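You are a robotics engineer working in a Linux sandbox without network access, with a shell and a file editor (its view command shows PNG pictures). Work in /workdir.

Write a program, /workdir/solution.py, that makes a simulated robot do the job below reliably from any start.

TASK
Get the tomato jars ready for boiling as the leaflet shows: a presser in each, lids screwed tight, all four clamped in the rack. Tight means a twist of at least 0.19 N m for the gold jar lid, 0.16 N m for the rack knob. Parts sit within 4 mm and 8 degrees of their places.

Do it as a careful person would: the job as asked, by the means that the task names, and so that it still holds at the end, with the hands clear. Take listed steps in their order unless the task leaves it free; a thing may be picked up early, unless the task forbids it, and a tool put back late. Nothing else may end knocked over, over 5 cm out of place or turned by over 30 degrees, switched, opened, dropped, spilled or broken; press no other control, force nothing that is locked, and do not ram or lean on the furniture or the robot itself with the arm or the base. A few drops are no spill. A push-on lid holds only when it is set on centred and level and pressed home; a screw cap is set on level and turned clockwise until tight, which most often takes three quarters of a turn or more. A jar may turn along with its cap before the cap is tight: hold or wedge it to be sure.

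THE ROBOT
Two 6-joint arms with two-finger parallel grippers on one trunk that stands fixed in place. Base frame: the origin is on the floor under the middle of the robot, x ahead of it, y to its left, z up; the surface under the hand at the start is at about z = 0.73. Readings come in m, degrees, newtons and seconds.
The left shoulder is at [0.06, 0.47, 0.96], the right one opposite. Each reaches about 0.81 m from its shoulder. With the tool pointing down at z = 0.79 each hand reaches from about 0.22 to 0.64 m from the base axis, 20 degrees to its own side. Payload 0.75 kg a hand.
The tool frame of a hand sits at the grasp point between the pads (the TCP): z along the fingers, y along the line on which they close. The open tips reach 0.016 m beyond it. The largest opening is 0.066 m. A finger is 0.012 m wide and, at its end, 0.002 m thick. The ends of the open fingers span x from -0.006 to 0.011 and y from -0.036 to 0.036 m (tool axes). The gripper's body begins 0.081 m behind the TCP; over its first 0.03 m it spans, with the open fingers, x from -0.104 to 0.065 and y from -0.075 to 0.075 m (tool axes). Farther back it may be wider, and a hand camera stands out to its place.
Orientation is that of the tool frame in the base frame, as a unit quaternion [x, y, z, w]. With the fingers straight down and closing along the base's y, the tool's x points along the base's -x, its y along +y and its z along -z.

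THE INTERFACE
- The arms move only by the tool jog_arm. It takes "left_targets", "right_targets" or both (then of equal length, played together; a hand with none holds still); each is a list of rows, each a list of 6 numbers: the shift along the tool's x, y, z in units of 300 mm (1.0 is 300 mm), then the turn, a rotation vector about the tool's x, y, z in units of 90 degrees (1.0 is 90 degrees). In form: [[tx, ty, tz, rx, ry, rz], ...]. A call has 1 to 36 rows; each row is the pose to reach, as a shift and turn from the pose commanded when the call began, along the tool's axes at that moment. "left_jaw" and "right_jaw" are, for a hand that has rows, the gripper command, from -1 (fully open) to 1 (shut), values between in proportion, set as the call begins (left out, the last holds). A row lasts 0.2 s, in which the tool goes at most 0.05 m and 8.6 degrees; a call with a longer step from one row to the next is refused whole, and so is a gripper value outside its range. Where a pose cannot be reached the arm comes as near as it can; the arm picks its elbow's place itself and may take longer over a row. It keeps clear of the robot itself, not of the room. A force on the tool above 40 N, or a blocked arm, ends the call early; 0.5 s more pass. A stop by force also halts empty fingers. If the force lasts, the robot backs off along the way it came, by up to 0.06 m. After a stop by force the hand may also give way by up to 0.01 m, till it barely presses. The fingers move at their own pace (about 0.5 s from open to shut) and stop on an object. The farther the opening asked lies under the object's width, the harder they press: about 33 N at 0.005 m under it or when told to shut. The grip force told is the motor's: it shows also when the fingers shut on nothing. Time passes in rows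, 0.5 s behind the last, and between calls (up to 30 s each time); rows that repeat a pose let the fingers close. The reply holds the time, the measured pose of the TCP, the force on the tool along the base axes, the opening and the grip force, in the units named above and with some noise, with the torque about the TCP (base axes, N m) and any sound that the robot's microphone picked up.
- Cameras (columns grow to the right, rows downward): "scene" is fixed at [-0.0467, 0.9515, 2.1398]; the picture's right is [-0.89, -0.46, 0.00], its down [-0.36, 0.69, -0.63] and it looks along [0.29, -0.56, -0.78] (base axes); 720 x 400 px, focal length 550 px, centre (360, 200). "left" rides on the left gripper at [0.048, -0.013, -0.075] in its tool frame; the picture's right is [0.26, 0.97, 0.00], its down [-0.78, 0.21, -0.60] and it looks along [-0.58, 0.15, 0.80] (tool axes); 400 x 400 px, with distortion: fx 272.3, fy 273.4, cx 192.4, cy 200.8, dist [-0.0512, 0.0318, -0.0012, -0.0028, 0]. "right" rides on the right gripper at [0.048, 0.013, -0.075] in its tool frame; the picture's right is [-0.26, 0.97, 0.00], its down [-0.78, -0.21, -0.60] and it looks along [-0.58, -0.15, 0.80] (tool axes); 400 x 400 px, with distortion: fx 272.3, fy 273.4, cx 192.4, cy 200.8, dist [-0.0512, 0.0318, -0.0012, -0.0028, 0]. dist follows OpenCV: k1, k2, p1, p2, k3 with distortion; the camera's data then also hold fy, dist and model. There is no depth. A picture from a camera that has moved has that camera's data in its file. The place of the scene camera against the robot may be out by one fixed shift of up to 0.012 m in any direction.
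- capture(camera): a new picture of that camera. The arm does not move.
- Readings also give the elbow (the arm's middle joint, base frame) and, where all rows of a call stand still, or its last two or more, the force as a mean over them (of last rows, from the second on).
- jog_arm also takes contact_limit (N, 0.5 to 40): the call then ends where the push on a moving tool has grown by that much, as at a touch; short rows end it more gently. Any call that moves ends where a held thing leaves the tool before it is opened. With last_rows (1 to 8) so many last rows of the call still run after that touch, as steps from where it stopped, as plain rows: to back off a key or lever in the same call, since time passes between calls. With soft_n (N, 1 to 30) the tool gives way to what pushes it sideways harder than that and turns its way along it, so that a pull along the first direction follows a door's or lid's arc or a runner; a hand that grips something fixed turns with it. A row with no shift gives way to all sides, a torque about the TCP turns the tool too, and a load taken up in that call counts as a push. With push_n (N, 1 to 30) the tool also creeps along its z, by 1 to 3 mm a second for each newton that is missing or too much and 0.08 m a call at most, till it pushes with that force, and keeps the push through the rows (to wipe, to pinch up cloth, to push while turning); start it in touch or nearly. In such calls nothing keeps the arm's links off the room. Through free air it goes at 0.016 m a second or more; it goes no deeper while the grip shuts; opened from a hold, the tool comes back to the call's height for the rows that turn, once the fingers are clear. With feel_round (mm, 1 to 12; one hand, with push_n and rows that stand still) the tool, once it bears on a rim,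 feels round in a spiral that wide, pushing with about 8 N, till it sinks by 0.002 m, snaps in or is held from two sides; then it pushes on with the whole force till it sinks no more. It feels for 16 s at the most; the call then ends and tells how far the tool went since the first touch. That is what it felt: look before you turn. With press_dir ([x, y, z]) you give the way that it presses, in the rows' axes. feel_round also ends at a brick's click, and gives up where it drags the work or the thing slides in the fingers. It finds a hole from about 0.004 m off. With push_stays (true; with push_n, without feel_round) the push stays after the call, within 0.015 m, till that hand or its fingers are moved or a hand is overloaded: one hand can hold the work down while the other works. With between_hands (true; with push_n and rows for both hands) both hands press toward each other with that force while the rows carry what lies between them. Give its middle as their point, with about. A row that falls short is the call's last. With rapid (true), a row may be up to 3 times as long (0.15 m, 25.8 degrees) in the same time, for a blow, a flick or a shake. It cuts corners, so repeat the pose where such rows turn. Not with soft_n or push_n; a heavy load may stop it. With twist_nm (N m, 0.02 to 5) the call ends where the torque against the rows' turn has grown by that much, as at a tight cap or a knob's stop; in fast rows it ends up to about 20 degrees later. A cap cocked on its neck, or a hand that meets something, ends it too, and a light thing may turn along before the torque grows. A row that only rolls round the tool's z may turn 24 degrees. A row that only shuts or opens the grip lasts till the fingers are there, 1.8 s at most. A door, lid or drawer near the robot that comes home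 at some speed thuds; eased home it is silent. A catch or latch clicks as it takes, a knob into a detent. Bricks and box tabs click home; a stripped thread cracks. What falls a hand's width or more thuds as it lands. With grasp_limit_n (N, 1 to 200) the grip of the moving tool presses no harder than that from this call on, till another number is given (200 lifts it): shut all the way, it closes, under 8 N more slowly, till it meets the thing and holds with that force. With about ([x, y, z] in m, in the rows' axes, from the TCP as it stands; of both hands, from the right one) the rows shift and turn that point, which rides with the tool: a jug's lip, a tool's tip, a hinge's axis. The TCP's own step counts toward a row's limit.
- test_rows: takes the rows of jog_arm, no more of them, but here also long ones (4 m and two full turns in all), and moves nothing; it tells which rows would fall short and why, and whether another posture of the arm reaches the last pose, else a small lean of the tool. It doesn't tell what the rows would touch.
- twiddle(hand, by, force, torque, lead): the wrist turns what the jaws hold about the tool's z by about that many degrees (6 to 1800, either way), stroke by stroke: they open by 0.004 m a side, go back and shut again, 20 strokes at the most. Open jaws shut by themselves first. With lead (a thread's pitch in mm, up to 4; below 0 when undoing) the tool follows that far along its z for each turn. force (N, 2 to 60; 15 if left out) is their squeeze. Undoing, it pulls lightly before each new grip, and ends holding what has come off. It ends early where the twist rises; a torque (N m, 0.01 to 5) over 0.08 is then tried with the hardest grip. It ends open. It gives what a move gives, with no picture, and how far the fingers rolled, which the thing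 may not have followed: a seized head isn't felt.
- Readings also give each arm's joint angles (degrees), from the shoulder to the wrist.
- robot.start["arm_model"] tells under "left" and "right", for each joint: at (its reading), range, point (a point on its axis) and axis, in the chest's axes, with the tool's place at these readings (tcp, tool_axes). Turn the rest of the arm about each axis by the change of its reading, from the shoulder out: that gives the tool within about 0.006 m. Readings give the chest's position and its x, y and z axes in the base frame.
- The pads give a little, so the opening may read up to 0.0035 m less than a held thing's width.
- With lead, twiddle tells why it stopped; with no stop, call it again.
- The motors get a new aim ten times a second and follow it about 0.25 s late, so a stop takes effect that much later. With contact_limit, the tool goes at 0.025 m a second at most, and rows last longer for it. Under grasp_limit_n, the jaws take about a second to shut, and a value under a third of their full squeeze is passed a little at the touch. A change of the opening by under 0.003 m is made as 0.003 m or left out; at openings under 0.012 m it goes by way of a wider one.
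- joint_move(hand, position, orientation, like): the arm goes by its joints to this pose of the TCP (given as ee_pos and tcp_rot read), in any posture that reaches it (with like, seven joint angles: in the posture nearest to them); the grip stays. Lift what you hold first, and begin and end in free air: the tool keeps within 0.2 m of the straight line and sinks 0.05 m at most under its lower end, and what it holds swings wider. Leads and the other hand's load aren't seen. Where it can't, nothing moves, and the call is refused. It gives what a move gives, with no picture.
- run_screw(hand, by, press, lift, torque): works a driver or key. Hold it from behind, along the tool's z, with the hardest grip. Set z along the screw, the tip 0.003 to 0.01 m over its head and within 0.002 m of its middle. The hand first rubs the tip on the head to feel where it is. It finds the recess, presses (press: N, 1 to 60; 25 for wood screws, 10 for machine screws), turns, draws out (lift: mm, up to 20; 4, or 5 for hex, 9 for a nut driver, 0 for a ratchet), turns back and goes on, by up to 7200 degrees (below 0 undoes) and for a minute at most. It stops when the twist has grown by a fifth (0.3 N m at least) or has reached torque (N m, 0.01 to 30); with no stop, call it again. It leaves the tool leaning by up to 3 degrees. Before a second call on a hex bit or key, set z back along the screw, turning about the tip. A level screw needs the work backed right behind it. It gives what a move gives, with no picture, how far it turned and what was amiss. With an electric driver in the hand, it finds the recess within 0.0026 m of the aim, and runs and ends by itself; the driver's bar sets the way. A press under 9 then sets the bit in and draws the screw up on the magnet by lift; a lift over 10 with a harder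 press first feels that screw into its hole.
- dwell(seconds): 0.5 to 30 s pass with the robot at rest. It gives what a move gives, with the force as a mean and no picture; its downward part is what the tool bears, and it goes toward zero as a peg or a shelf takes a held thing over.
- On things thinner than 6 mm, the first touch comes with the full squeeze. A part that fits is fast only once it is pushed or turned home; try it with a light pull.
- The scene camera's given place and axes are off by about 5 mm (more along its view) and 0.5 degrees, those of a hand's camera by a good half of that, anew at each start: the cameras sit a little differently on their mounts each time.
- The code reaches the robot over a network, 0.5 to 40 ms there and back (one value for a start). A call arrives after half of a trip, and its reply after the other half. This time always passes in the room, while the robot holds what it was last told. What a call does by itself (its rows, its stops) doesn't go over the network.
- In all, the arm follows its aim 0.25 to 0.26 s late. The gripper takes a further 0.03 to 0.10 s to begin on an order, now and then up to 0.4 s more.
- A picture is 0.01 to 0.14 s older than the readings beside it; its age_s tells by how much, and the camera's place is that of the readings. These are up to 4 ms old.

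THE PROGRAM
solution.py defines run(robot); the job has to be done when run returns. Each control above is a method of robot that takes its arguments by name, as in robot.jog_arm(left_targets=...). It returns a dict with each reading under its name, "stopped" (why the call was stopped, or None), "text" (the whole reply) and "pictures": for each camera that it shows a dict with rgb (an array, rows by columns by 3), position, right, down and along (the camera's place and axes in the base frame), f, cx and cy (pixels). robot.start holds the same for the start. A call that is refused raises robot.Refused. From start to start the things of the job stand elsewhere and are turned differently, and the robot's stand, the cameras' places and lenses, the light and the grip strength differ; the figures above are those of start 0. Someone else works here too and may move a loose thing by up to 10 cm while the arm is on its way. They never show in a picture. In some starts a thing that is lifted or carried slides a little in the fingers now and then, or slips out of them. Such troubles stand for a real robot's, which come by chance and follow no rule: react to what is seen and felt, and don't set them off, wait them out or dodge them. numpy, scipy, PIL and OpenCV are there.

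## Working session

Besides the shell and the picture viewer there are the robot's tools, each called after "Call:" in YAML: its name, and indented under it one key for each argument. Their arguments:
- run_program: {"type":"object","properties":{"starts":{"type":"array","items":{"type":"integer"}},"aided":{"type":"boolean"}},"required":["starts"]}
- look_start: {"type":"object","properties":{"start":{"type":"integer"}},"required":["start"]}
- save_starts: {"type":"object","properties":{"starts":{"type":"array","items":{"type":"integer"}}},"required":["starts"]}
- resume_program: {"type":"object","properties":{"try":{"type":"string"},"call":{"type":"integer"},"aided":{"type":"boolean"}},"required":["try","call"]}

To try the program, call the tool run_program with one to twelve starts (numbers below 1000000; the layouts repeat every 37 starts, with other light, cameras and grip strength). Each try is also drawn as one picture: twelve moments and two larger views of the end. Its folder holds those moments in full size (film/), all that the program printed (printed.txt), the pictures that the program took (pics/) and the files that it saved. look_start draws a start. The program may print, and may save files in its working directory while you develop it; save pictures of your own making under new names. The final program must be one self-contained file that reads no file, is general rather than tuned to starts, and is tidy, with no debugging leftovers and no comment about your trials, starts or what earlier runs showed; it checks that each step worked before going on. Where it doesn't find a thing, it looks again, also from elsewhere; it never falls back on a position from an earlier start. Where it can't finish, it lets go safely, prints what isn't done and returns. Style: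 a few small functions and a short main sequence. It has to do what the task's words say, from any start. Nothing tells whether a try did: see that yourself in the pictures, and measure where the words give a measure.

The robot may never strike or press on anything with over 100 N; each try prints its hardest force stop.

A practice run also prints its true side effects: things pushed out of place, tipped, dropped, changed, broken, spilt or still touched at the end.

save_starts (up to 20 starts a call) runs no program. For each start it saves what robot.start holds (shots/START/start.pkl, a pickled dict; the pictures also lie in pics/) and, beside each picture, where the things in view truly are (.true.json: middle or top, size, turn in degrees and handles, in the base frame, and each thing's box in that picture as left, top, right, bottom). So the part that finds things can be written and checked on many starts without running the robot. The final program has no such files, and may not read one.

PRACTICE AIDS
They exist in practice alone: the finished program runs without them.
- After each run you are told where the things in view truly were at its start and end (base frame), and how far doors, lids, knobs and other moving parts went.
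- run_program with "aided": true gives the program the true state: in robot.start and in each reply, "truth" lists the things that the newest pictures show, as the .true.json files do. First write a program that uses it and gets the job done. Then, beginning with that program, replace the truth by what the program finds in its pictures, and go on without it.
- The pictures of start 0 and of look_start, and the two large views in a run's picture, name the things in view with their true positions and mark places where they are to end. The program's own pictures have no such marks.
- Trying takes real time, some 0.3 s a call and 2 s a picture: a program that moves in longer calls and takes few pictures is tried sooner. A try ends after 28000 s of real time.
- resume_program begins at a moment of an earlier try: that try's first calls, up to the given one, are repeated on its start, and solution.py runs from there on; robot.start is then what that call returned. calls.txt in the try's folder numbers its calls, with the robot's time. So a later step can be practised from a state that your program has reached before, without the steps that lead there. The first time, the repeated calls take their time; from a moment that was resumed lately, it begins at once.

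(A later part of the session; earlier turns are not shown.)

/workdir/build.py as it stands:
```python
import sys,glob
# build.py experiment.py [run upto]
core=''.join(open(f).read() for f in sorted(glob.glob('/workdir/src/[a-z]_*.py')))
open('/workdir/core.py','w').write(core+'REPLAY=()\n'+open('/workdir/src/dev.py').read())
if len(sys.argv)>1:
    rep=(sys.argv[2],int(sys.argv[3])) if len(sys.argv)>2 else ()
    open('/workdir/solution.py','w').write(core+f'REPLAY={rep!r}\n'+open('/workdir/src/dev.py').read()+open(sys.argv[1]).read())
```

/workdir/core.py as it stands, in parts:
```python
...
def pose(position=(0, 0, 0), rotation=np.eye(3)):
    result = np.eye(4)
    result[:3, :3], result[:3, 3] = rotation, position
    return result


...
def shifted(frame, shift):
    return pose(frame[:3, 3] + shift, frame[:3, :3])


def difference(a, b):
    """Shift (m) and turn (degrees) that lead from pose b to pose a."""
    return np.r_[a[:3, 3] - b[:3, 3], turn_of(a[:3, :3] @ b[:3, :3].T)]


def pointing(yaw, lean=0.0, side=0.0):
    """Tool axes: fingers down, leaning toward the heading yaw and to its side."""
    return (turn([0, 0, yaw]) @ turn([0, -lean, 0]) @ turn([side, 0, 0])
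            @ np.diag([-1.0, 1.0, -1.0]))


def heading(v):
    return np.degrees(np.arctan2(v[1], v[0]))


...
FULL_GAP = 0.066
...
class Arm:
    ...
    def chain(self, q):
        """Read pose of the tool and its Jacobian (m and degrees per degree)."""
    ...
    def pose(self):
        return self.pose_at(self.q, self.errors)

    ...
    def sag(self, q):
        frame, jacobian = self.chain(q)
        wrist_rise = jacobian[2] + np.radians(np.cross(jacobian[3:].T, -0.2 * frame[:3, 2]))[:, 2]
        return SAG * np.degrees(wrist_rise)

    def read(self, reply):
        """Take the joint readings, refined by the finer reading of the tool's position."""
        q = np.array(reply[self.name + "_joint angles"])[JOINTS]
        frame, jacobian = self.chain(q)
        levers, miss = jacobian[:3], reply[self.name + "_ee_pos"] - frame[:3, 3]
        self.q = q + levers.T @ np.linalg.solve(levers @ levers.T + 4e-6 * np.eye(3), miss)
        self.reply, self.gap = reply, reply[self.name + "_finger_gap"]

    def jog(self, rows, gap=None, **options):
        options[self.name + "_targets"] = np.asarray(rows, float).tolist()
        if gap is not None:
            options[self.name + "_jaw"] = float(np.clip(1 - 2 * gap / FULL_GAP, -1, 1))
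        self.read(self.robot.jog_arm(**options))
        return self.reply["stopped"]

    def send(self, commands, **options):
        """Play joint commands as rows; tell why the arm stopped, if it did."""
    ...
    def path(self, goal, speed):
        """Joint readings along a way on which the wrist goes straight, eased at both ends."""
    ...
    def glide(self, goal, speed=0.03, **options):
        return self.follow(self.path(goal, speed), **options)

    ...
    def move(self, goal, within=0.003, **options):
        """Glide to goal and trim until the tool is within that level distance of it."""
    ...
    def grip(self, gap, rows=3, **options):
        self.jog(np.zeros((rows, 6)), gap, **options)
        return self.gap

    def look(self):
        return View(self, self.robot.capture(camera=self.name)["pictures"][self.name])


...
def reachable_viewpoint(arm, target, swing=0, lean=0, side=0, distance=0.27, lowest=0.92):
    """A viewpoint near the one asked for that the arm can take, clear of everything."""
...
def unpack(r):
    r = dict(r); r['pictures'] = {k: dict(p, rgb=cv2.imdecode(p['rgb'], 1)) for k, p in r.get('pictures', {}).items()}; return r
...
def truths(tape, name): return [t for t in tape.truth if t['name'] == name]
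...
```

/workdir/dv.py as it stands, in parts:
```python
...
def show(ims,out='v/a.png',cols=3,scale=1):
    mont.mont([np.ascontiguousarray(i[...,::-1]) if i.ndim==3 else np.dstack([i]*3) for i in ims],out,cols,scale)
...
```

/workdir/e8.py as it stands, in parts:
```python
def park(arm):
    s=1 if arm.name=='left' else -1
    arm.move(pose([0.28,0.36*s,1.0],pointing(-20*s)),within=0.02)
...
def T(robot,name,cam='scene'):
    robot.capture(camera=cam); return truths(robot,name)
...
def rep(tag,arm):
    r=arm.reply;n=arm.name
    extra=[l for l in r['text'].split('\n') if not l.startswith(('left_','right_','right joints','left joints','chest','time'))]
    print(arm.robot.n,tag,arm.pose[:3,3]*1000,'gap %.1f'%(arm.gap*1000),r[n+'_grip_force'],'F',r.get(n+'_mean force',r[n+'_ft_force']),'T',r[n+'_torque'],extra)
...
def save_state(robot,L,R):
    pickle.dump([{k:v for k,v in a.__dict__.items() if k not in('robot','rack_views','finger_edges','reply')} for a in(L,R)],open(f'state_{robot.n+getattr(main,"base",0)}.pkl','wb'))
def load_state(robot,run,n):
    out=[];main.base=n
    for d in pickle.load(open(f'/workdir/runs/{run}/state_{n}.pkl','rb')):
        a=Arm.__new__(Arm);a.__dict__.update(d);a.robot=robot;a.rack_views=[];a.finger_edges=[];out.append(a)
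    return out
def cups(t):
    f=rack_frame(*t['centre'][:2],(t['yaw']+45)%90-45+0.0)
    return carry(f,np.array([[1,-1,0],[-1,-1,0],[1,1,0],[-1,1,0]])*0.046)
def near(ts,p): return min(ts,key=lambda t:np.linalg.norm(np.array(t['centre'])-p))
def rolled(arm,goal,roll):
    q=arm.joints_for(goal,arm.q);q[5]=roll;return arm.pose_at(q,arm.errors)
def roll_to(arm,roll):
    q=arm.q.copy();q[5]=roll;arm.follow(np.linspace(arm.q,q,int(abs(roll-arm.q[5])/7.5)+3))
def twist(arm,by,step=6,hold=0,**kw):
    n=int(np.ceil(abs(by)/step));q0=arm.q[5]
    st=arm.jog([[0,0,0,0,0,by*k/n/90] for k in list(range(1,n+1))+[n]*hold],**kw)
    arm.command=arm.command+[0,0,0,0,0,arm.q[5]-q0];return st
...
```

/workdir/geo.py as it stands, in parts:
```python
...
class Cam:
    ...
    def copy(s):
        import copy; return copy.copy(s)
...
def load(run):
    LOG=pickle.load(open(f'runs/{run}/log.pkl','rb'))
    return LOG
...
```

```bash
cd /workdir && cat e3.py > e8.py && cat >> e8.py <<'EOF'
def main(robot):
    L,R=load_state(robot,'014_start0',265)
    R.read(robot.start)
    cup=np.array([0.326,-0.052,0.738])
    def both(): print('    ',[(t['centre'],t['yaw'],t['tilt']) for t in [near(truths(robot,n),cup+[0,0,0.08]) for n in('gold jar lid','small tomato jar')]])
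    at=R.pose
    R.jog([[0,0,-0.010/0.3*k/4,0,0,0] for k in range(1,5)]);rep('eased',R)
    R.grip(FULL_GAP);rep('open',R);R.command=R.q+R.sag(R.q)
    R.move(shifted(at,[0,0,0.03]),within=0.002,speed=0.01)
    roll_to(R,-160);g=rolled(R,at,-160);g=shifted(g,-g[:3,0]*0.002+[0,0,-0.003])
    R.move(shifted(g,[0,0,0.03]),within=0.001,speed=0.005)
    R.move(g,within=0.001,speed=0.008);rep('back',R)
    R.grip(0);rep('grip',R);R.look();both()
    save_state(robot,L,R);print('state',robot.n+265)
    q0=R.q.copy();lever=R.sag(q0)/2.1;print('lever',lever,q0)
    for k in [0,1,2,3,4,5,6,7,8]:
        c=q0+R.sag(q0)-lever*k
        R.send(list(np.linspace(R.command,c,4))[1:]+[c]*3);rep('k %d'%k,R);print('      dq',R.q-q0,'cmd-q',R.command-R.q)
        if R.gap<0.053 or R.reply['right_ft_force'][2]>28: break
    R.look();both()
    for k in range(10):
        twist(R,6,2,hold=3);rep('turn %.1f'%R.q[5],R);R.look();both()
        if abs(R.reply['right_torque'][2])>0.9 or R.gap<0.053: break
EOF
python build.py e8.py
```

```text
(no output)
```

Call:
resume_program:
  try: "014_start0"
  call: 281
  aided: true

```text
start 0: the program ran to its end; ended at 480 s after 45 calls; force stops 0; side effects: boil lid0 is still touched; boil jar3 is still touched; picture: runs/017_start0/film.png
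truly, at the start (base frame, m): boiling rack middle [0.456, -0.041, 0.794], turned -93.0 degrees; small tomato jar middle [0.481, 0.145, 0.779], turned -45.0 degrees; jar presser middle [0.402, 0.113, 0.746], turned -90.0 degrees; small tomato jar middle [0.591, 0.274, 0.779], turned 78.0 degrees; jar presser middle [0.309, 0.285, 0.738], turned 3.0 degrees; small tomato jar middle [0.634, 0.146, 0.779], turned 171.0 degrees; jar presser middle [0.386, 0.323, 0.746], turned -42.0 degrees; small tomato jar middle [0.488, 0.314, 0.779], turned -77.0 degrees; jar presser middle [0.275, 0.18, 0.738], turned -7.0 degrees; clamp plate middle [0.595, -0.251, 0.748], turned -92.0 degrees; gold jar lid middle [0.403, -0.304, 0.744], turned 41.0 degrees; gold jar lid middle [0.252, -0.263, 0.736], turned 178.0 degrees; gold jar lid middle [0.56, -0.375, 0.744], turned 90.0 degrees; gold jar lid middle [0.489, -0.306, 0.744], turned -92.0 degrees; rack knob middle [0.468, -0.21, 0.748], turned -93.0 degrees; tomato jar board middle [0.515, 0.215, 0.734], turned -90.0 degrees
truly, at the end (base frame, m): boiling rack middle [0.282, -0.005, 0.794], turned -93.0 degrees; small tomato jar middle [0.234, -0.047, 0.778], turned -149.0 degrees; small tomato jar middle [0.329, 0.038, 0.778], turned -7.0 degrees; jar presser middle [0.234, -0.047, 0.807], turned -33.0 degrees; small tomato jar middle [0.24, 0.044, 0.778], turned 153.0 degrees; jar presser middle [0.328, 0.037, 0.807], turned -75.0 degrees; small tomato jar middle [0.325, -0.055, 0.778], turned -168.0 degrees; jar presser middle [0.241, 0.042, 0.807], turned -22.0 degrees; clamp plate middle [0.595, -0.251, 0.748], turned -92.0 degrees; gold jar lid middle [0.324, -0.055, 0.815], turned -153.0 degrees; gold jar lid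 middle [0.252, -0.263, 0.736], turned 178.0 degrees; gold jar lid middle [0.56, -0.375, 0.744], turned 90.0 degrees; gold jar lid middle [0.489, -0.306, 0.744], turned -92.0 degrees; rack knob middle [0.468, -0.21, 0.748], turned -93.0 degrees; jar lid board middle [0.514, -0.302, 0.734], turned -92.0 degrees; tomato jar board middle [0.515, 0.215, 0.734], turned -90.0 degrees
0.25 -0.   -0.47 -0.  ] cmd-q [0.01 1.51 0.52 0.   0.47 0.  ]
22 k 6 [325.28 -52.33 819.75] gap 55.0 32.7 F [4.52, 6.28, 20.95] T [-0.27, -0.16, 0.07] []
      dq [-0.02  0.09  0.34  0.09 -0.66 -0.  ] cmd-q [ 0.02  1.82  0.68 -0.09  0.66  0.  ]
23 k 7 [323.94 -54.43 815.24] gap 54.0 33.1 F [-0.42, -0.91, 20.6] T [0.2, -0.38, 0.11] []
      dq [-0.02  0.58  0.4   0.09 -0.39 -0.  ] cmd-q [ 0.02  1.82  0.89 -0.09  0.39  0.  ]
24 k 8 [323.93 -54.44 815.14] gap 54.0 32.7 F [1.72, 2.05, 25.43] T [-0.09, -0.32, 0.0] []
      dq [-0.02  0.59  0.4   0.09 -0.4  -0.  ] cmd-q [ 0.02  2.3   1.16 -0.09  0.4   0.  ]
     [([0.325, -0.054, 0.815], -93.0, 0), ([0.325, -0.054, 0.778], -109.0, 0)]
26 turn -155.1 [323.67 -54.93 815.13] gap 54.0 32.5 F [-0.73, -2.16, 25.28] T [0.14, -0.26, 0.35] []
     [([0.324, -0.054, 0.815], -99.0, 0), ([0.324, -0.054, 0.778], -114.0, 0)]
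28 turn -149.3 [323.55 -55.06 815.26] gap 54.0 33.2 F [5.41, 6.25, 28.75] T [-0.39, -0.01, 0.38] []
     [([0.324, -0.055, 0.815], -104.0, 0), ([0.324, -0.055, 0.778], -120.0, 0)]
30 turn -143.4 [323.47 -55.15 815.34] gap 54.0 33.4 F [-0.37, -1.66, 25.84] T [-0.31, 0.04, 0.36] []
     [([0.324, -0.055, 0.815], -110.0, 0), ([0.324, -0.055, 0.778], -126.0, 0)]
32 turn -137.3 [323.67 -55.15 815.37] gap 54.0 32.9 F [-4.33, -6.86, 25.03] T [0.12, -0.24, 0.34] []
     [([0.324, -0.055, 0.815], -116.0, 0), ([0.324, -0.055, 0.778], -132.0, 0)]
34 turn -131.6 [323.68 -55.33 815.36] gap 54.0 33.1 F [-2.73, -4.83, 25.47] T [-0.06, -0.37, 0.44] []
     [([0.324, -0.055, 0.815], -122.0, 0), ([0.324, -0.055, 0.778], -138.0, 0)]
36 turn -125.7 [323.57 -55.33 815.34] gap 54.0 33.7 F [-2.94, -4.42, 25.47] T [-0.08, -0.39, 0.41] []
     [([0.324, -0.055, 0.815], -128.0, 0), ([0.324, -0.055, 0.778], -144.0, 0)]
38 turn -119.4 [323.98 -55.21 815.37] gap 54.0 33.3 F [-2.93, -5.4, 25.26] T [-0.06, -0.11, 0.34] []
     [([0.325, -0.055, 0.815], -134.0, 0), ([0.325, -0.055, 0.778], -150.0, 0)]
40 turn -113.4 [324.3  -55.33 815.47] gap 54.0 33.1 F [-1.32, -3.52, 26.14] T [-0.19, -0.19, 0.38] []
     [([0.325, -0.055, 0.815], -141.0, 0), ([0.325, -0.055, 0.778], -156.0, 0)]
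42 turn -107.2 [323.99 -55.13 815.37] gap 54.0 33.5 F [-2.24, -4.86, 25.63] T [0.02, -0.31, 0.37] []
     [([0.325, -0.055, 0.815], -147.0, 0), ([0.325, -0.055, 0.778], -162.0, 0)]
44 turn -101.1 [323.8  -54.94 815.37] gap 54.0 33.3 F [-0.66, -1.78, 25.91] T [-0.09, -0.17, 0.36] []
     [([0.324, -0.055, 0.815], -153.0, 0), ([0.325, -0.055, 0.778], -168.0, 0)]
```

```bash
cd /workdir && head -26 runs/017_start0/printed.txt | cut -c1-200
```

```text
1 eased [325.02 -52.65 827.67] gap 54.8 33.1 F [1.4, 2.2, 2.0] T [0.3, -0.06, 0.11] []
2 open [324.98 -53.86 827.52] gap 65.8 0.0 F [1.21, 0.78, 1.27] T [0.17, -0.08, 0.11] []
13 back [325.1  -52.89 822.17] gap 65.8 0.1 F [1.8, 0.6, 1.5] T [-0.04, 0.13, -0.05] []
14 grip [325.35 -52.4  822.08] gap 55.2 33.1 F [3.49, 4.05, 2.81] T [-0.22, 0.13, -0.04] []
     [([0.325, -0.053, 0.815], -90.0, 0), ([0.325, -0.053, 0.778], -107.0, 0)]
state 280
lever [ 0.   -0.49 -0.26 -0.   -0.   -0.  ] [  55.81   36.51   81.99    4.11   60.99 -160.7 ]
16 k 0 [325.32 -52.32 821.97] gap 55.2 33.3 F [2.61, 4.38, 1.33] T [-0.3, 0.04, -0.06] []
      dq [-0.02  0.02 -0.01  0.09 -0.01 -0.  ] cmd-q [ 0.02 -1.05 -0.55 -0.09  0.01  0.  ]
17 k 1 [325.62 -52.1  821.99] gap 55.2 32.8 F [5.4, 7.97, 4.37] T [-0.24, 0.08, 0.02] []
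      dq [-0.01  0.02 -0.01 -0.   -0.11  0.  ] cmd-q [ 0.01 -0.55 -0.28  0.    0.11 -0.  ]
18 k 2 [325.6  -52.16 821.89] gap 55.2 32.9 F [0.37, 0.34, 7.35] T [0.07, -0.19, 0.04] []
      dq [-0.01 -0.09  0.21 -0.   -0.4  -0.  ] cmd-q [ 0.01  0.04 -0.24  0.    0.4   0.  ]
19 k 3 [325.61 -52.03 821.88] gap 55.2 33.3 F [4.07, 6.03, 11.77] T [-0.34, -0.1, 0.02] []
      dq [-0.   -0.1   0.24 -0.   -0.47 -0.  ] cmd-q [ 0.    0.54 -0.    0.    0.47  0.  ]
20 k 4 [325.61 -52.13 821.78] gap 55.2 33.2 F [0.91, 1.87, 13.63] T [-0.03, -0.31, -0.02] []
      dq [-0.01 -0.1   0.25 -0.   -0.47 -0.  ] cmd-q [0.01 1.03 0.25 0.   0.47 0.  ]
21 k 5 [325.61 -52.13 821.69] gap 55.2 32.3 F [2.33, 2.65, 18.55] T [-0.16, -0.02, 0.09] []
      dq [-0.01 -0.08  0.25 -0.   -0.47 -0.  ] cmd-q [0.01 1.51 0.52 0.   0.47 0.  ]
22 k 6 [325.28 -52.33 819.75] gap 55.0 32.7 F [4.52, 6.28, 20.95] T [-0.27, -0.16, 0.07] []
      dq [-0.02  0.09  0.34  0.09 -0.66 -0.  ] cmd-q [ 0.02  1.82  0.68 -0.09  0.66  0.  ]
23 k 7 [323.94 -54.43 815.24] gap 54.0 33.1 F [-0.42, -0.91, 20.6] T [0.2, -0.38, 0.11] []
      dq [-0.02  0.58  0.4   0.09 -0.39 -0.  ] cmd-q [ 0.02  1.82  0.89 -0.09  0.39  0.  ]
24 k 8 [323.93 -54.44 815.14] gap 54.0 32.7 F [1.72, 2.05, 25.43] T [-0.09, -0.32, 0.0] []
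      dq [-0.02  0.59  0.4   0.09 -0.4  -0.  ] cmd-q [ 0.02  2.3   1.16 -0.09  0.4   0.  ]
     [([0.325, -0.054, 0.815], -93.0, 0), ([0.325, -0.054, 0.778], -109.0, 0)]
```

```bash
cd /workdir && cat e3.py > e8.py && cat >> e8.py <<'EOF'
def main(robot):
    L,R=load_state(robot,'017_start0',280)
    R.read(robot.start)
    cup=np.array([0.326,-0.052,0.738])
    def both(): print('    ',[(t['centre'],t['yaw'],t['tilt']) for t in [near(truths(robot,n),cup+[0,0,0.08]) for n in('gold jar lid','small tomato jar')]])
    R.grip(FULL_GAP);rep('open',R)
    g=rolled(R,pose([0.3252,-0.0528,0.837],pointing(heading(cup-R.shoulder))),-160)
    R.move(shifted(g,[0,0,0.015]),within=0.002,speed=0.01)
    R.grip(0.044)
    for k in range(3): twist(R,6,2,hold=3);rep('free %.1f'%R.q[5],R)
    g=rolled(R,g,R.q[5])
    R.move(shifted(g,[0,0,0.006]),within=0.0008,speed=0.005);rep('over',R);print(difference(g,R.pose))
    R.glide(shifted(g,[0,0,-0.001]),speed=0.003);rep('on',R);R.look();both();print(difference(g,R.pose))
    save_state(robot,L,R);print('state',robot.n+280)
    q0=R.q.copy();lever=R.sag(q0)/2.1
    for k in [3,6,8.5]:
        c=q0+R.sag(q0)-lever*k
        R.send(list(np.linspace(R.command,c,4))[1:]+[c]*3);rep('k %d'%k,R);print('      dq',R.q-q0)
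    R.look();both()
    for k in range(10):
        twist(R,6,2,hold=3);rep('turn %.1f'%R.q[5],R);R.look();both()
        if abs(R.reply['right_torque'][2])>0.9 or R.pose[2,3]<0.83: break
EOF
python build.py e8.py
```

```text
(no output)
```

Call:
resume_program:
  try: "017_start0"
  call: 296
  aided: true

```text
start 0: the program ran to its end; ended at 482 s after 33 calls; force stops 0; side effects: boil lid0 is still touched; picture: runs/018_start0/film.png
truly, at the start (base frame, m): boiling rack middle [0.456, -0.041, 0.794], turned -93.0 degrees; small tomato jar middle [0.481, 0.145, 0.779], turned -45.0 degrees; jar presser middle [0.402, 0.113, 0.746], turned -90.0 degrees; small tomato jar middle [0.591, 0.274, 0.779], turned 78.0 degrees; jar presser middle [0.309, 0.285, 0.738], turned 3.0 degrees; small tomato jar middle [0.634, 0.146, 0.779], turned 171.0 degrees; jar presser middle [0.386, 0.323, 0.746], turned -42.0 degrees; small tomato jar middle [0.488, 0.314, 0.779], turned -77.0 degrees; jar presser middle [0.275, 0.18, 0.738], turned -7.0 degrees; clamp plate middle [0.595, -0.251, 0.748], turned -92.0 degrees; gold jar lid middle [0.403, -0.304, 0.744], turned 41.0 degrees; gold jar lid middle [0.252, -0.263, 0.736], turned 178.0 degrees; gold jar lid middle [0.56, -0.375, 0.744], turned 90.0 degrees; gold jar lid middle [0.489, -0.306, 0.744], turned -92.0 degrees; rack knob middle [0.468, -0.21, 0.748], turned -93.0 degrees; tomato jar board middle [0.515, 0.215, 0.734], turned -90.0 degrees
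truly, at the end (base frame, m): boiling rack middle [0.282, -0.005, 0.794], turned -93.0 degrees; small tomato jar middle [0.234, -0.047, 0.778], turned -149.0 degrees; small tomato jar middle [0.329, 0.039, 0.778], turned -7.0 degrees; jar presser middle [0.234, -0.047, 0.807], turned -33.0 degrees; small tomato jar middle [0.24, 0.044, 0.778], turned 153.0 degrees; jar presser middle [0.328, 0.037, 0.807], turned -75.0 degrees; small tomato jar middle [0.326, -0.053, 0.778], turned -137.0 degrees; jar presser middle [0.241, 0.042, 0.807], turned -22.0 degrees; clamp plate middle [0.595, -0.251, 0.748], turned -92.0 degrees; gold jar lid middle [0.326, -0.053, 0.815], turned -149.0 degrees; gold jar lid middle [0.252, -0.263, 0.736], turned 178.0 degrees; gold jar lid middle [0.56, -0.375, 0.744], turned 90.0 degrees; gold jar lid middle [0.489, -0.306, 0.744], turned -92.0 degrees; rack knob middle [0.468, -0.21, 0.748], turned -93.0 degrees; jar lid board middle [0.514, -0.302, 0.734], turned -92.0 degrees; tomato jar board middle [0.515, 0.215, 0.734], turned -90.0 degrees
 ]
8 on [324.57 -52.43 838.12] gap 44.0 0.1 F [-0.6, -1.3, 6.3] T [-0.2, 0.04, 0.01] []
     [([0.326, -0.052, 0.815], -90.0, 0), ([0.326, -0.052, 0.778], -107.0, 0)]
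[ 0.   -0.   -0.    0.   -0.22  0.08]
state 289
10 k 3 [324.8  -52.43 838.01] gap 44.0 0.0 F [2.63, 4.41, 15.1] T [-0.36, -0.03, -0.06] []
      dq [-0.03 -0.    0.03  0.02 -0.08  0.  ]
11 k 6 [324.88 -52.49 837.94] gap 44.0 0.2 F [-0.03, 0.42, 25.17] T [-0.12, -0.09, 0.05] []
      dq [ 0.    0.01  0.03 -0.1  -0.08 -0.  ]
12 k 8 [324.97 -52.5  837.76] gap 44.0 0.2 F [-0.66, -1.0, 36.17] T [-0.13, -0.49, 0.01] []
      dq [-0.01  0.03  0.02 -0.1  -0.1  -0.  ]
     [([0.326, -0.052, 0.815], -90.0, 0), ([0.326, -0.052, 0.778], -107.0, 0)]
14 turn -136.6 [324.96 -52.41 837.76] gap 44.0 0.1 F [-1.38, -2.94, 33.94] T [-0.18, -0.3, 0.32] []
     [([0.326, -0.052, 0.815], -95.0, 0), ([0.326, -0.052, 0.778], -107.0, 0)]
16 turn -130.4 [324.98 -52.37 837.75] gap 44.0 0.0 F [-1.16, -1.54, 33.67] T [-0.07, -0.38, 0.3] []
     [([0.326, -0.052, 0.815], -101.0, 0), ([0.326, -0.052, 0.778], -107.0, 0)]
18 turn -124.7 [324.95 -52.29 837.64] gap 44.0 0.0 F [-0.24, 0.05, 33.92] T [-0.22, -0.27, 0.34] []
     [([0.326, -0.052, 0.815], -107.0, 0), ([0.326, -0.052, 0.778], -108.0, 0)]
20 turn -118.6 [324.86 -52.29 837.63] gap 44.0 0.1 F [-0.89, -1.71, 33.74] T [-0.06, -0.33, 0.4] []
     [([0.326, -0.052, 0.815], -113.0, 0), ([0.326, -0.052, 0.778], -108.0, 0)]
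22 turn -112.6 [324.96 -52.19 837.66] gap 44.0 0.0 F [-0.39, -1.25, 33.8] T [-0.04, -0.31, 0.42] []
     [([0.326, -0.052, 0.815], -119.0, 0), ([0.326, -0.052, 0.778], -110.0, 0)]
24 turn -106.8 [325.08 -52.14 837.6 ] gap 44.0 0.0 F [-0.65, -0.95, 33.98] T [-0.1, -0.35, 0.39] []
     [([0.326, -0.052, 0.815], -125.0, 0), ([0.326, -0.052, 0.778], -115.0, 0)]
26 turn -100.8 [325.17 -52.05 837.61] gap 44.0 0.1 F [0.41, 0.07, 34.62] T [-0.2, -0.21, 0.43] []
     [([0.326, -0.052, 0.815], -131.0, 0), ([0.326, -0.052, 0.778], -121.0, 0)]
28 turn -94.5 [325.37 -52.05 837.54] gap 44.0 0.0 F [3.49, 4.56, 35.17] T [-0.33, -0.13, 0.44] []
     [([0.326, -0.052, 0.815], -137.0, 0), ([0.326, -0.052, 0.778], -126.0, 0)]
30 turn -88.7 [325.38 -52.14 837.54] gap 44.0 0.0 F [3.93, 4.95, 35.5] T [-0.34, -0.08, 0.46] []
     [([0.326, -0.053, 0.815], -143.0, 0), ([0.326, -0.053, 0.778], -132.0, 0)]
32 turn -82.8 [325.39 -52.33 837.53] gap 44.0 0.0 F [2.95, 3.86, 35.59] T [-0.35, -0.14, 0.44] []
     [([0.326, -0.053, 0.815], -149.0, 0), ([0.326, -0.053, 0.778], -137.0, 0)]
```

```bash
cd /workdir && head -20 runs/018_start0/printed.txt | cut -c1-200
```

```text
1 open [324.58 -52.75 822.05] gap 66.0 0.0 F [-0.19, -0.73, 1.85] T [0.05, -0.12, -0.12] []
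4 free -154.3 [325.44 -52.01 853.76] gap 44.0 0.1 F [2.37, 3.97, -3.8] T [-0.13, 0.02, 0.18] []
5 free -148.2 [325.76 -52.38 853.78] gap 44.0 0.1 F [1.29, 2.61, -4.43] T [0.0, 0.04, 0.1] []
6 free -141.8 [326.37 -52.67 853.64] gap 44.0 0.1 F [-0.82, -1.36, -4.38] T [0.16, -0.04, 0.08] []
7 over [325.68 -52.86 843.82] gap 44.0 0.0 F [0.7, 0.3, 3.6] T [-0.05, 0.11, -0.04] []
[-0.    0.   -0.01  0.03  0.19 -0.1 ]
8 on [324.57 -52.43 838.12] gap 44.0 0.1 F [-0.6, -1.3, 6.3] T [-0.2, 0.04, 0.01] []
     [([0.326, -0.052, 0.815], -90.0, 0), ([0.326, -0.052, 0.778], -107.0, 0)]
[ 0.   -0.   -0.    0.   -0.22  0.08]
state 289
10 k 3 [324.8  -52.43 838.01] gap 44.0 0.0 F [2.63, 4.41, 15.1] T [-0.36, -0.03, -0.06] []
      dq [-0.03 -0.    0.03  0.02 -0.08  0.  ]
11 k 6 [324.88 -52.49 837.94] gap 44.0 0.2 F [-0.03, 0.42, 25.17] T [-0.12, -0.09, 0.05] []
      dq [ 0.    0.01  0.03 -0.1  -0.08 -0.  ]
12 k 8 [324.97 -52.5  837.76] gap 44.0 0.2 F [-0.66, -1.0, 36.17] T [-0.13, -0.49, 0.01] []
      dq [-0.01  0.03  0.02 -0.1  -0.1  -0.  ]
     [([0.326, -0.052, 0.815], -90.0, 0), ([0.326, -0.052, 0.778], -107.0, 0)]
14 turn -136.6 [324.96 -52.41 837.76] gap 44.0 0.1 F [-1.38, -2.94, 33.94] T [-0.18, -0.3, 0.32] []
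     [([0.326, -0.052, 0.815], -95.0, 0), ([0.326, -0.052, 0.778], -107.0, 0)]
16 turn -130.4 [324.98 -52.37 837.75] gap 44.0 0.0 F [-1.16, -1.54, 33.67] T [-0.07, -0.38, 0.3] []
```

```bash
cd /workdir && cat >> e3.py <<'EOF'
def press(arm,force):
    for _ in range(4):
        miss=force-arm.reply[arm.name+'_ft_force'][2]
        if abs(miss)<1.5: break
        c=arm.command-np.degrees(arm.chain(arm.q)[1][2])*[0,1,1,0,0,0]*miss/3.7*0.9
        arm.send(list(np.linspace(arm.command,c,4))[1:]+[c]*3)
EOF
cat e3.py > e8.py && cat >> e8.py <<'EOF'
def main(robot):
    L,R=load_state(robot,'018_start0',289)
    R.read(robot.start);q0=R.q.copy();R.command=q0+R.sag(q0)-R.sag(q0)/2.1*8.5
    def both(cup): 
        a,b=[near(truths(robot,n),cup+[0,0,0.08]) for n in('gold jar lid','small tomato jar')];print('    ',a['centre'],a['yaw'],a['tilt'],b['centre'],b['yaw'],'rel',(a['yaw']-b['yaw'])%360)
    press(R,0);rep('eased',R)
    R.move(shifted(R.pose,[0,0,0.08]),within=0.01,gap=FULL_GAP);roll_to(R,0);park(R)
    lids=[t for t in T(robot,'gold jar lid') if t['centre'][2]<0.8];C=cups(truths(robot,'boiling rack')[0])
    for t,cup in zip(lids,C[1:]):
        c=np.array(t['centre'])
        rot=pointing(heading(c-R.shoulder));g=pose(c+[0,0,0.0115]-rot[:,0]*0.001,rot)
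        R.move(shifted(g,[0,0,0.12]),within=0.01,gap=FULL_GAP);R.look()
        R.move(shifted(g,[0,0,0.03]),within=0.001);R.look()
        R.move(g,within=0.001,speed=0.01)
        R.grip(0);rep('grip',R);h=R.pose[2,3]-c[2]
        R.move(shifted(g,[0,0,0.15]),within=0.01);R.look()
        d=pose(cup+[0,0,0.081+h],pointing(heading(cup-R.shoulder)))
        R.move(shifted(d,[0,0,0.07]),within=0.01);R.look()
        roll_to(R,-160);d=rolled(R,d,-160)
        R.move(shifted(d,[0,0,0.012]),within=0.0008,speed=0.012);R.look();both(cup)
        R.glide(shifted(R.pose,[0,0,d[2,3]-0.002-R.pose[2,3]]),speed=0.004);rep('down',R)
        press(R,9);rep('pressed',R);R.look();both(cup)
        twist(R,320,10,twist_nm=0.2);rep('run %.0f'%R.q[5],R);R.look();both(cup)
        press(R,0);R.grip(FULL_GAP);rep('open',R)
        top=R.pose[2,3]-h+0.006;g=pose([*R.pose[:2,3],top+0.016],R.pose[:3,:3])
        R.move(shifted(g,[0,0,0.012]),within=0.003,speed=0.01);R.grip(0.044)
        roll_to(R,-150);g=rolled(R,pose(g[:3,3],d[:3,:3]),-150)
        R.move(shifted(g,[0,0,0.007]),within=0.0008,speed=0.005);R.look()
        R.glide(shifted(g,[0,0,-0.001]),speed=0.003);rep('on',R)
        press(R,32);rep('pressed',R)
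        twist(R,140,4,twist_nm=0.25);rep('tight %.0f'%R.q[5],R);R.look();both(cup)
        R.jog(np.zeros((4,6)));rep('rest',R)
        press(R,0)
        R.move(shifted(R.pose,[0,0,0.07]),within=0.01);R.grip(FULL_GAP);roll_to(R,0);R.look()
    park(R);save_state(robot,L,R);print('state',robot.n,main.base)
    for name in('clamp plate','rack knob'):
        c=np.array(T(robot,name)[0]['centre'])
        for dist in(0.25,0.15):
            R.move(reachable_viewpoint(R,c,distance=dist,lowest=0.8),within=0.01);R.look()
        park(R)
EOF
python build.py e8.py; tail -1 runs/018_start0/calls.txt
```

```text
329 482.4 s capture
```

Call:
resume_program:
  try: "018_start0"
  call: 329
  aided: true

```text
start 0: the program ran to its end; ended at 810 s after 161 calls; force stops 0; side effects: none; picture: runs/019_start0/film.png
truly, at the start (base frame, m): boiling rack middle [0.456, -0.041, 0.794], turned -93.0 degrees; small tomato jar middle [0.481, 0.145, 0.779], turned -45.0 degrees; jar presser middle [0.402, 0.113, 0.746], turned -90.0 degrees; small tomato jar middle [0.591, 0.274, 0.779], turned 78.0 degrees; jar presser middle [0.309, 0.285, 0.738], turned 3.0 degrees; small tomato jar middle [0.634, 0.146, 0.779], turned 171.0 degrees; jar presser middle [0.386, 0.323, 0.746], turned -42.0 degrees; small tomato jar middle [0.488, 0.314, 0.779], turned -77.0 degrees; jar presser middle [0.275, 0.18, 0.738], turned -7.0 degrees; clamp plate middle [0.595, -0.251, 0.748], turned -92.0 degrees; gold jar lid middle [0.403, -0.304, 0.744], turned 41.0 degrees; gold jar lid middle [0.252, -0.263, 0.736], turned 178.0 degrees; gold jar lid middle [0.56, -0.375, 0.744], turned 90.0 degrees; gold jar lid middle [0.489, -0.306, 0.744], turned -92.0 degrees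; rack knob middle [0.468, -0.21, 0.748], turned -93.0 degrees; tomato jar board middle [0.515, 0.215, 0.734], turned -90.0 degrees
truly, at the end (base frame, m): boiling rack middle [0.282, -0.005, 0.794], turned -93.0 degrees; small tomato jar middle [0.234, -0.05, 0.778], turned 98.0 degrees; small tomato jar middle [0.33, 0.036, 0.778], turned -117.0 degrees; small tomato jar middle [0.24, 0.044, 0.778], turned -24.0 degrees; small tomato jar middle [0.326, -0.053, 0.778], turned -138.0 degrees; clamp plate middle [0.595, -0.251, 0.748], turned -92.0 degrees; gold jar lid middle [0.326, -0.053, 0.815], turned -149.0 degrees; gold jar lid middle [0.234, -0.05, 0.815], turned -104.0 degrees; gold jar lid middle [0.33, 0.036, 0.815], turned -163.0 degrees; gold jar lid middle [0.24, 0.044, 0.816], turned 15.0 degrees; rack knob middle [0.468, -0.21, 0.748], turned -93.0 degrees; jar lid board middle [0.514, -0.302, 0.734], turned -92.0 degrees; tomato jar board middle [0.515, 0.215, 0.734], turned -90.0 degrees; orange t-shirt middle [0.626, 0.508, 0.767], its own corners (two of the hem, then the upper outer ends) [[0.559, 0.506, 0.738], [0.615, 0.51, 0.737], [0.659, 0.413, 0.737], [0.572, 0.585, 0.737]], the middle of its top edge [0.73, 0.497, 0.738], 21% lying open
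-10 [232.85 -47.79 837.66] gap 43.6 0.1 F [2.6, 3.0, 29.7] T [-0.17, -0.07, 0.47] []
     [0.234, -0.05, 0.815] -104.0 0 [0.234, -0.05, 0.778] 98.0 rel 158.0
40 rest [232.85 -47.79 837.66] gap 43.6 0.0 F [1.21, 4.13, 30.06] T [-0.2, -0.11, 0.38] []
53 grip [ 562.2  -374.57  754.6 ] gap 54.2 32.4 F [-1.96, 0.04, 2.11] T [0.08, -0.06, 0.06] []
     [0.331, 0.039, 0.828] -63.0 0 [0.33, 0.038, 0.778] -7.0 rel 304.0
66 down [330.    39.73 830.03] gap 54.0 31.5 F [1.1, 1.5, 4.7] T [-0.14, 0.01, 0.03] []
70 pressed [329.77  39.72 829.67] gap 54.0 31.3 F [7.57, 11.29, 11.63] T [-0.1, 0.13, 0.09] []
     [0.33, 0.04, 0.819] -64.0 0 [0.33, 0.04, 0.778] -7.0 rel 303.0
72 run 159 [328.31  38.15 826.34] gap 54.0 31.5 F [0.4, -1.9, 8.4] T [0.04, 0.24, 0.19] []
     [0.329, 0.038, 0.815] -24.0 0 [0.329, 0.038, 0.778] -23.0 rel 359.0
77 open [328.43  37.39 826.68] gap 66.0 0.0 F [-4.07, -8.1, -1.44] T [0.13, -0.05, 0.04] []
92 on [328.11  38.88 840.02] gap 43.8 0.0 F [0.4, 3.2, 4.5] T [-0.17, -0.01, -0.12] []
93 pressed [328.38  37.88 838.04] gap 43.8 0.0 F [3.7, 8.57, 32.3] T [-0.47, -0.39, -0.04] []
94 tight -11 [332.28  37.43 837.47] gap 43.8 0.0 F [-1.0, -3.4, 28.5] T [-0.14, -0.45, 0.45] []
     [0.33, 0.036, 0.815] -163.0 0 [0.33, 0.036, 0.778] -117.0 rel 314.0
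96 rest [332.28  37.43 837.47] gap 43.8 0.0 F [-1.46, -3.19, 29.04] T [-0.23, -0.4, 0.34] []
111 grip [ 489.81 -305.2   756.44] gap 55.0 32.8 F [-5.36, -2.52, 2.04] T [0.02, -0.2, 0.11] []
     [0.24, 0.044, 0.83] 113.0 0 [0.24, 0.044, 0.778] 153.0 rel 320.0
121 down [238.68  43.98 831.84] gap 55.0 32.9 F [3.1, 8.9, 9.1] T [-0.13, -0.03, -0.12] []
121 pressed [238.68  43.98 831.84] gap 55.0 32.9 F [3.1, 8.9, 9.1] T [-0.13, -0.03, -0.12] []
     [0.24, 0.045, 0.819] 113.0 0 [0.24, 0.045, 0.778] 152.0 rel 321.0
123 run 159 [239.33  43.07 829.8 ] gap 54.8 32.9 F [1.9, 6.3, 7.3] T [-0.1, -0.16, 0.19] []
     [0.24, 0.045, 0.817] 154.0 0 [0.24, 0.045, 0.778] -24.0 rel 178.0
126 open [239.68  43.78 830.08] gap 66.0 0.1 F [2.43, 7.34, -0.84] T [-0.16, -0.04, 0.15] []
136 on [239.84  44.84 840.36] gap 44.0 0.0 F [-0.3, 1.1, 5.1] T [-0.18, 0.03, -0.12] []
140 pressed [240.01  44.64 840.01] gap 44.0 1.0 F [-6.03, -12.57, 28.05] T [0.09, -0.48, -0.03] []
141 tight -11 [239.7   44.27 838.41] gap 44.0 0.0 F [1.2, 3.7, 27.6] T [-0.31, -0.28, 0.28] []
     [0.24, 0.044, 0.816] 15.0 0 [0.24, 0.044, 0.778] -24.0 rel 39.0
143 rest [239.7   44.27 838.41] gap 44.0 0.3 F [1.88, 6.21, 28.46] T [-0.32, -0.2, 0.24] []
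state 149 289
```

```bash
cd /workdir && cut -c1-250 runs/019_start0/printed.txt | head -24; ls runs/019_start0
```

```text
1 eased [325.28 -52.47 837.58] gap 44.0 0.1 F [-2.41, -3.74, 1.64] T [0.17, -0.07, 0.14] []
12 grip [ 253.78 -262.25  748.24] gap 54.8 32.5 F [-3.86, -5.27, 4.94] T [-0.04, 0.19, 0.07] []
     [0.234, -0.049, 0.831] -5.0 0 [0.234, -0.047, 0.778] -149.0 rel 144.0
21 down [233.06 -48.93 831.08] gap 54.8 32.7 F [-0.2, 1.0, 5.3] T [-0.18, 0.07, -0.07] []
22 pressed [233.25 -48.85 831.02] gap 54.8 32.7 F [-3.05, -5.24, 9.94] T [0.29, -0.05, 0.02] []
     [0.234, -0.048, 0.819] -5.0 0 [0.234, -0.049, 0.778] -149.0 rel 144.0
24 run 158 [233.78 -49.33 827.8 ] gap 54.8 32.8 F [2.9, 4.8, 9.0] T [-0.2, 0.02, 0.2] []
     [0.234, -0.049, 0.816] 36.0 0 [0.234, -0.049, 0.778] 167.0 rel 229.0
28 open [233.73 -50.04 827.82] gap 65.6 0.0 F [1.32, 3.34, 0.15] T [-0.12, 0.0, 0.1] []
36 on [233.8  -49.9  838.71] gap 43.6 0.0 F [0.6, 3.1, 7.9] T [-0.18, 0.01, 0.2] []
37 pressed [234.   -49.83 838.4 ] gap 43.6 0.0 F [1.47, 4.18, 30.76] T [-0.11, -0.09, 0.23] []
38 tight -10 [232.85 -47.79 837.66] gap 43.6 0.1 F [2.6, 3.0, 29.7] T [-0.17, -0.07, 0.47] []
     [0.234, -0.05, 0.815] -104.0 0 [0.234, -0.05, 0.778] 98.0 rel 158.0
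40 rest [232.85 -47.79 837.66] gap 43.6 0.0 F [1.21, 4.13, 30.06] T [-0.2, -0.11, 0.38] []
53 grip [ 562.2  -374.57  754.6 ] gap 54.2 32.4 F [-1.96, 0.04, 2.11] T [0.08, -0.06, 0.06] []
     [0.331, 0.039, 0.828] -63.0 0 [0.33, 0.038, 0.778] -7.0 rel 304.0
66 down [330.    39.73 830.03] gap 54.0 31.5 F [1.1, 1.5, 4.7] T [-0.14, 0.01, 0.03] []
70 pressed [329.77  39.72 829.67] gap 54.0 31.3 F [7.57, 11.29, 11.63] T [-0.1, 0.13, 0.09] []
     [0.33, 0.04, 0.819] -64.0 0 [0.33, 0.04, 0.778] -7.0 rel 303.0
72 run 159 [328.31  38.15 826.34] gap 54.0 31.5 F [0.4, -1.9, 8.4] T [0.04, 0.24, 0.19] []
     [0.329, 0.038, 0.815] -24.0 0 [0.329, 0.038, 0.778] -23.0 rel 359.0
77 open [328.43  37.39 826.68] gap 66.0 0.0 F [-4.07, -8.1, -1.44] T [0.13, -0.05, 0.04] []
92 on [328.11  38.88 840.02] gap 43.8 0.0 F [0.4, 3.2, 4.5] T [-0.17, -0.01, -0.12] []
93 pressed [328.38  37.88 838.04] gap 43.8 0.0 F [3.7, 8.57, 32.3] T [-0.47, -0.39, -0.04] []
calls.txt
film
film.png
log.pkl
pics
printed.txt
solution.py
state_438.pkl
```

```bash
cd /workdir && cat > /tmp/p.py <<'EOF'
import sys;sys.path.insert(0,'/workdir')
from dv import *
log=pickle.load(open('runs/019_start0/log.pkl','rb'))
P=[(i,unpack(r)['pictures']) for i,(n,k,r) in enumerate(log) if n=='capture' and k['camera']=='right']
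print([i for i,_ in P])
show([cv2.resize(p['right']['rgb'],None,fx=1.5,fy=1.5) for _,p in P[-4:]+[P[3],P[4]]],cols=3)
EOF
python /tmp/p.py
```

```text
[7, 10, 14, 16, 20, 23, 25, 35, 39, 46, 48, 50, 55, 57, 65, 71, 73, 91, 95, 101, 103, 107, 113, 115, 120, 122, 124, 135, 142, 148, 152, 154, 158, 160]
```

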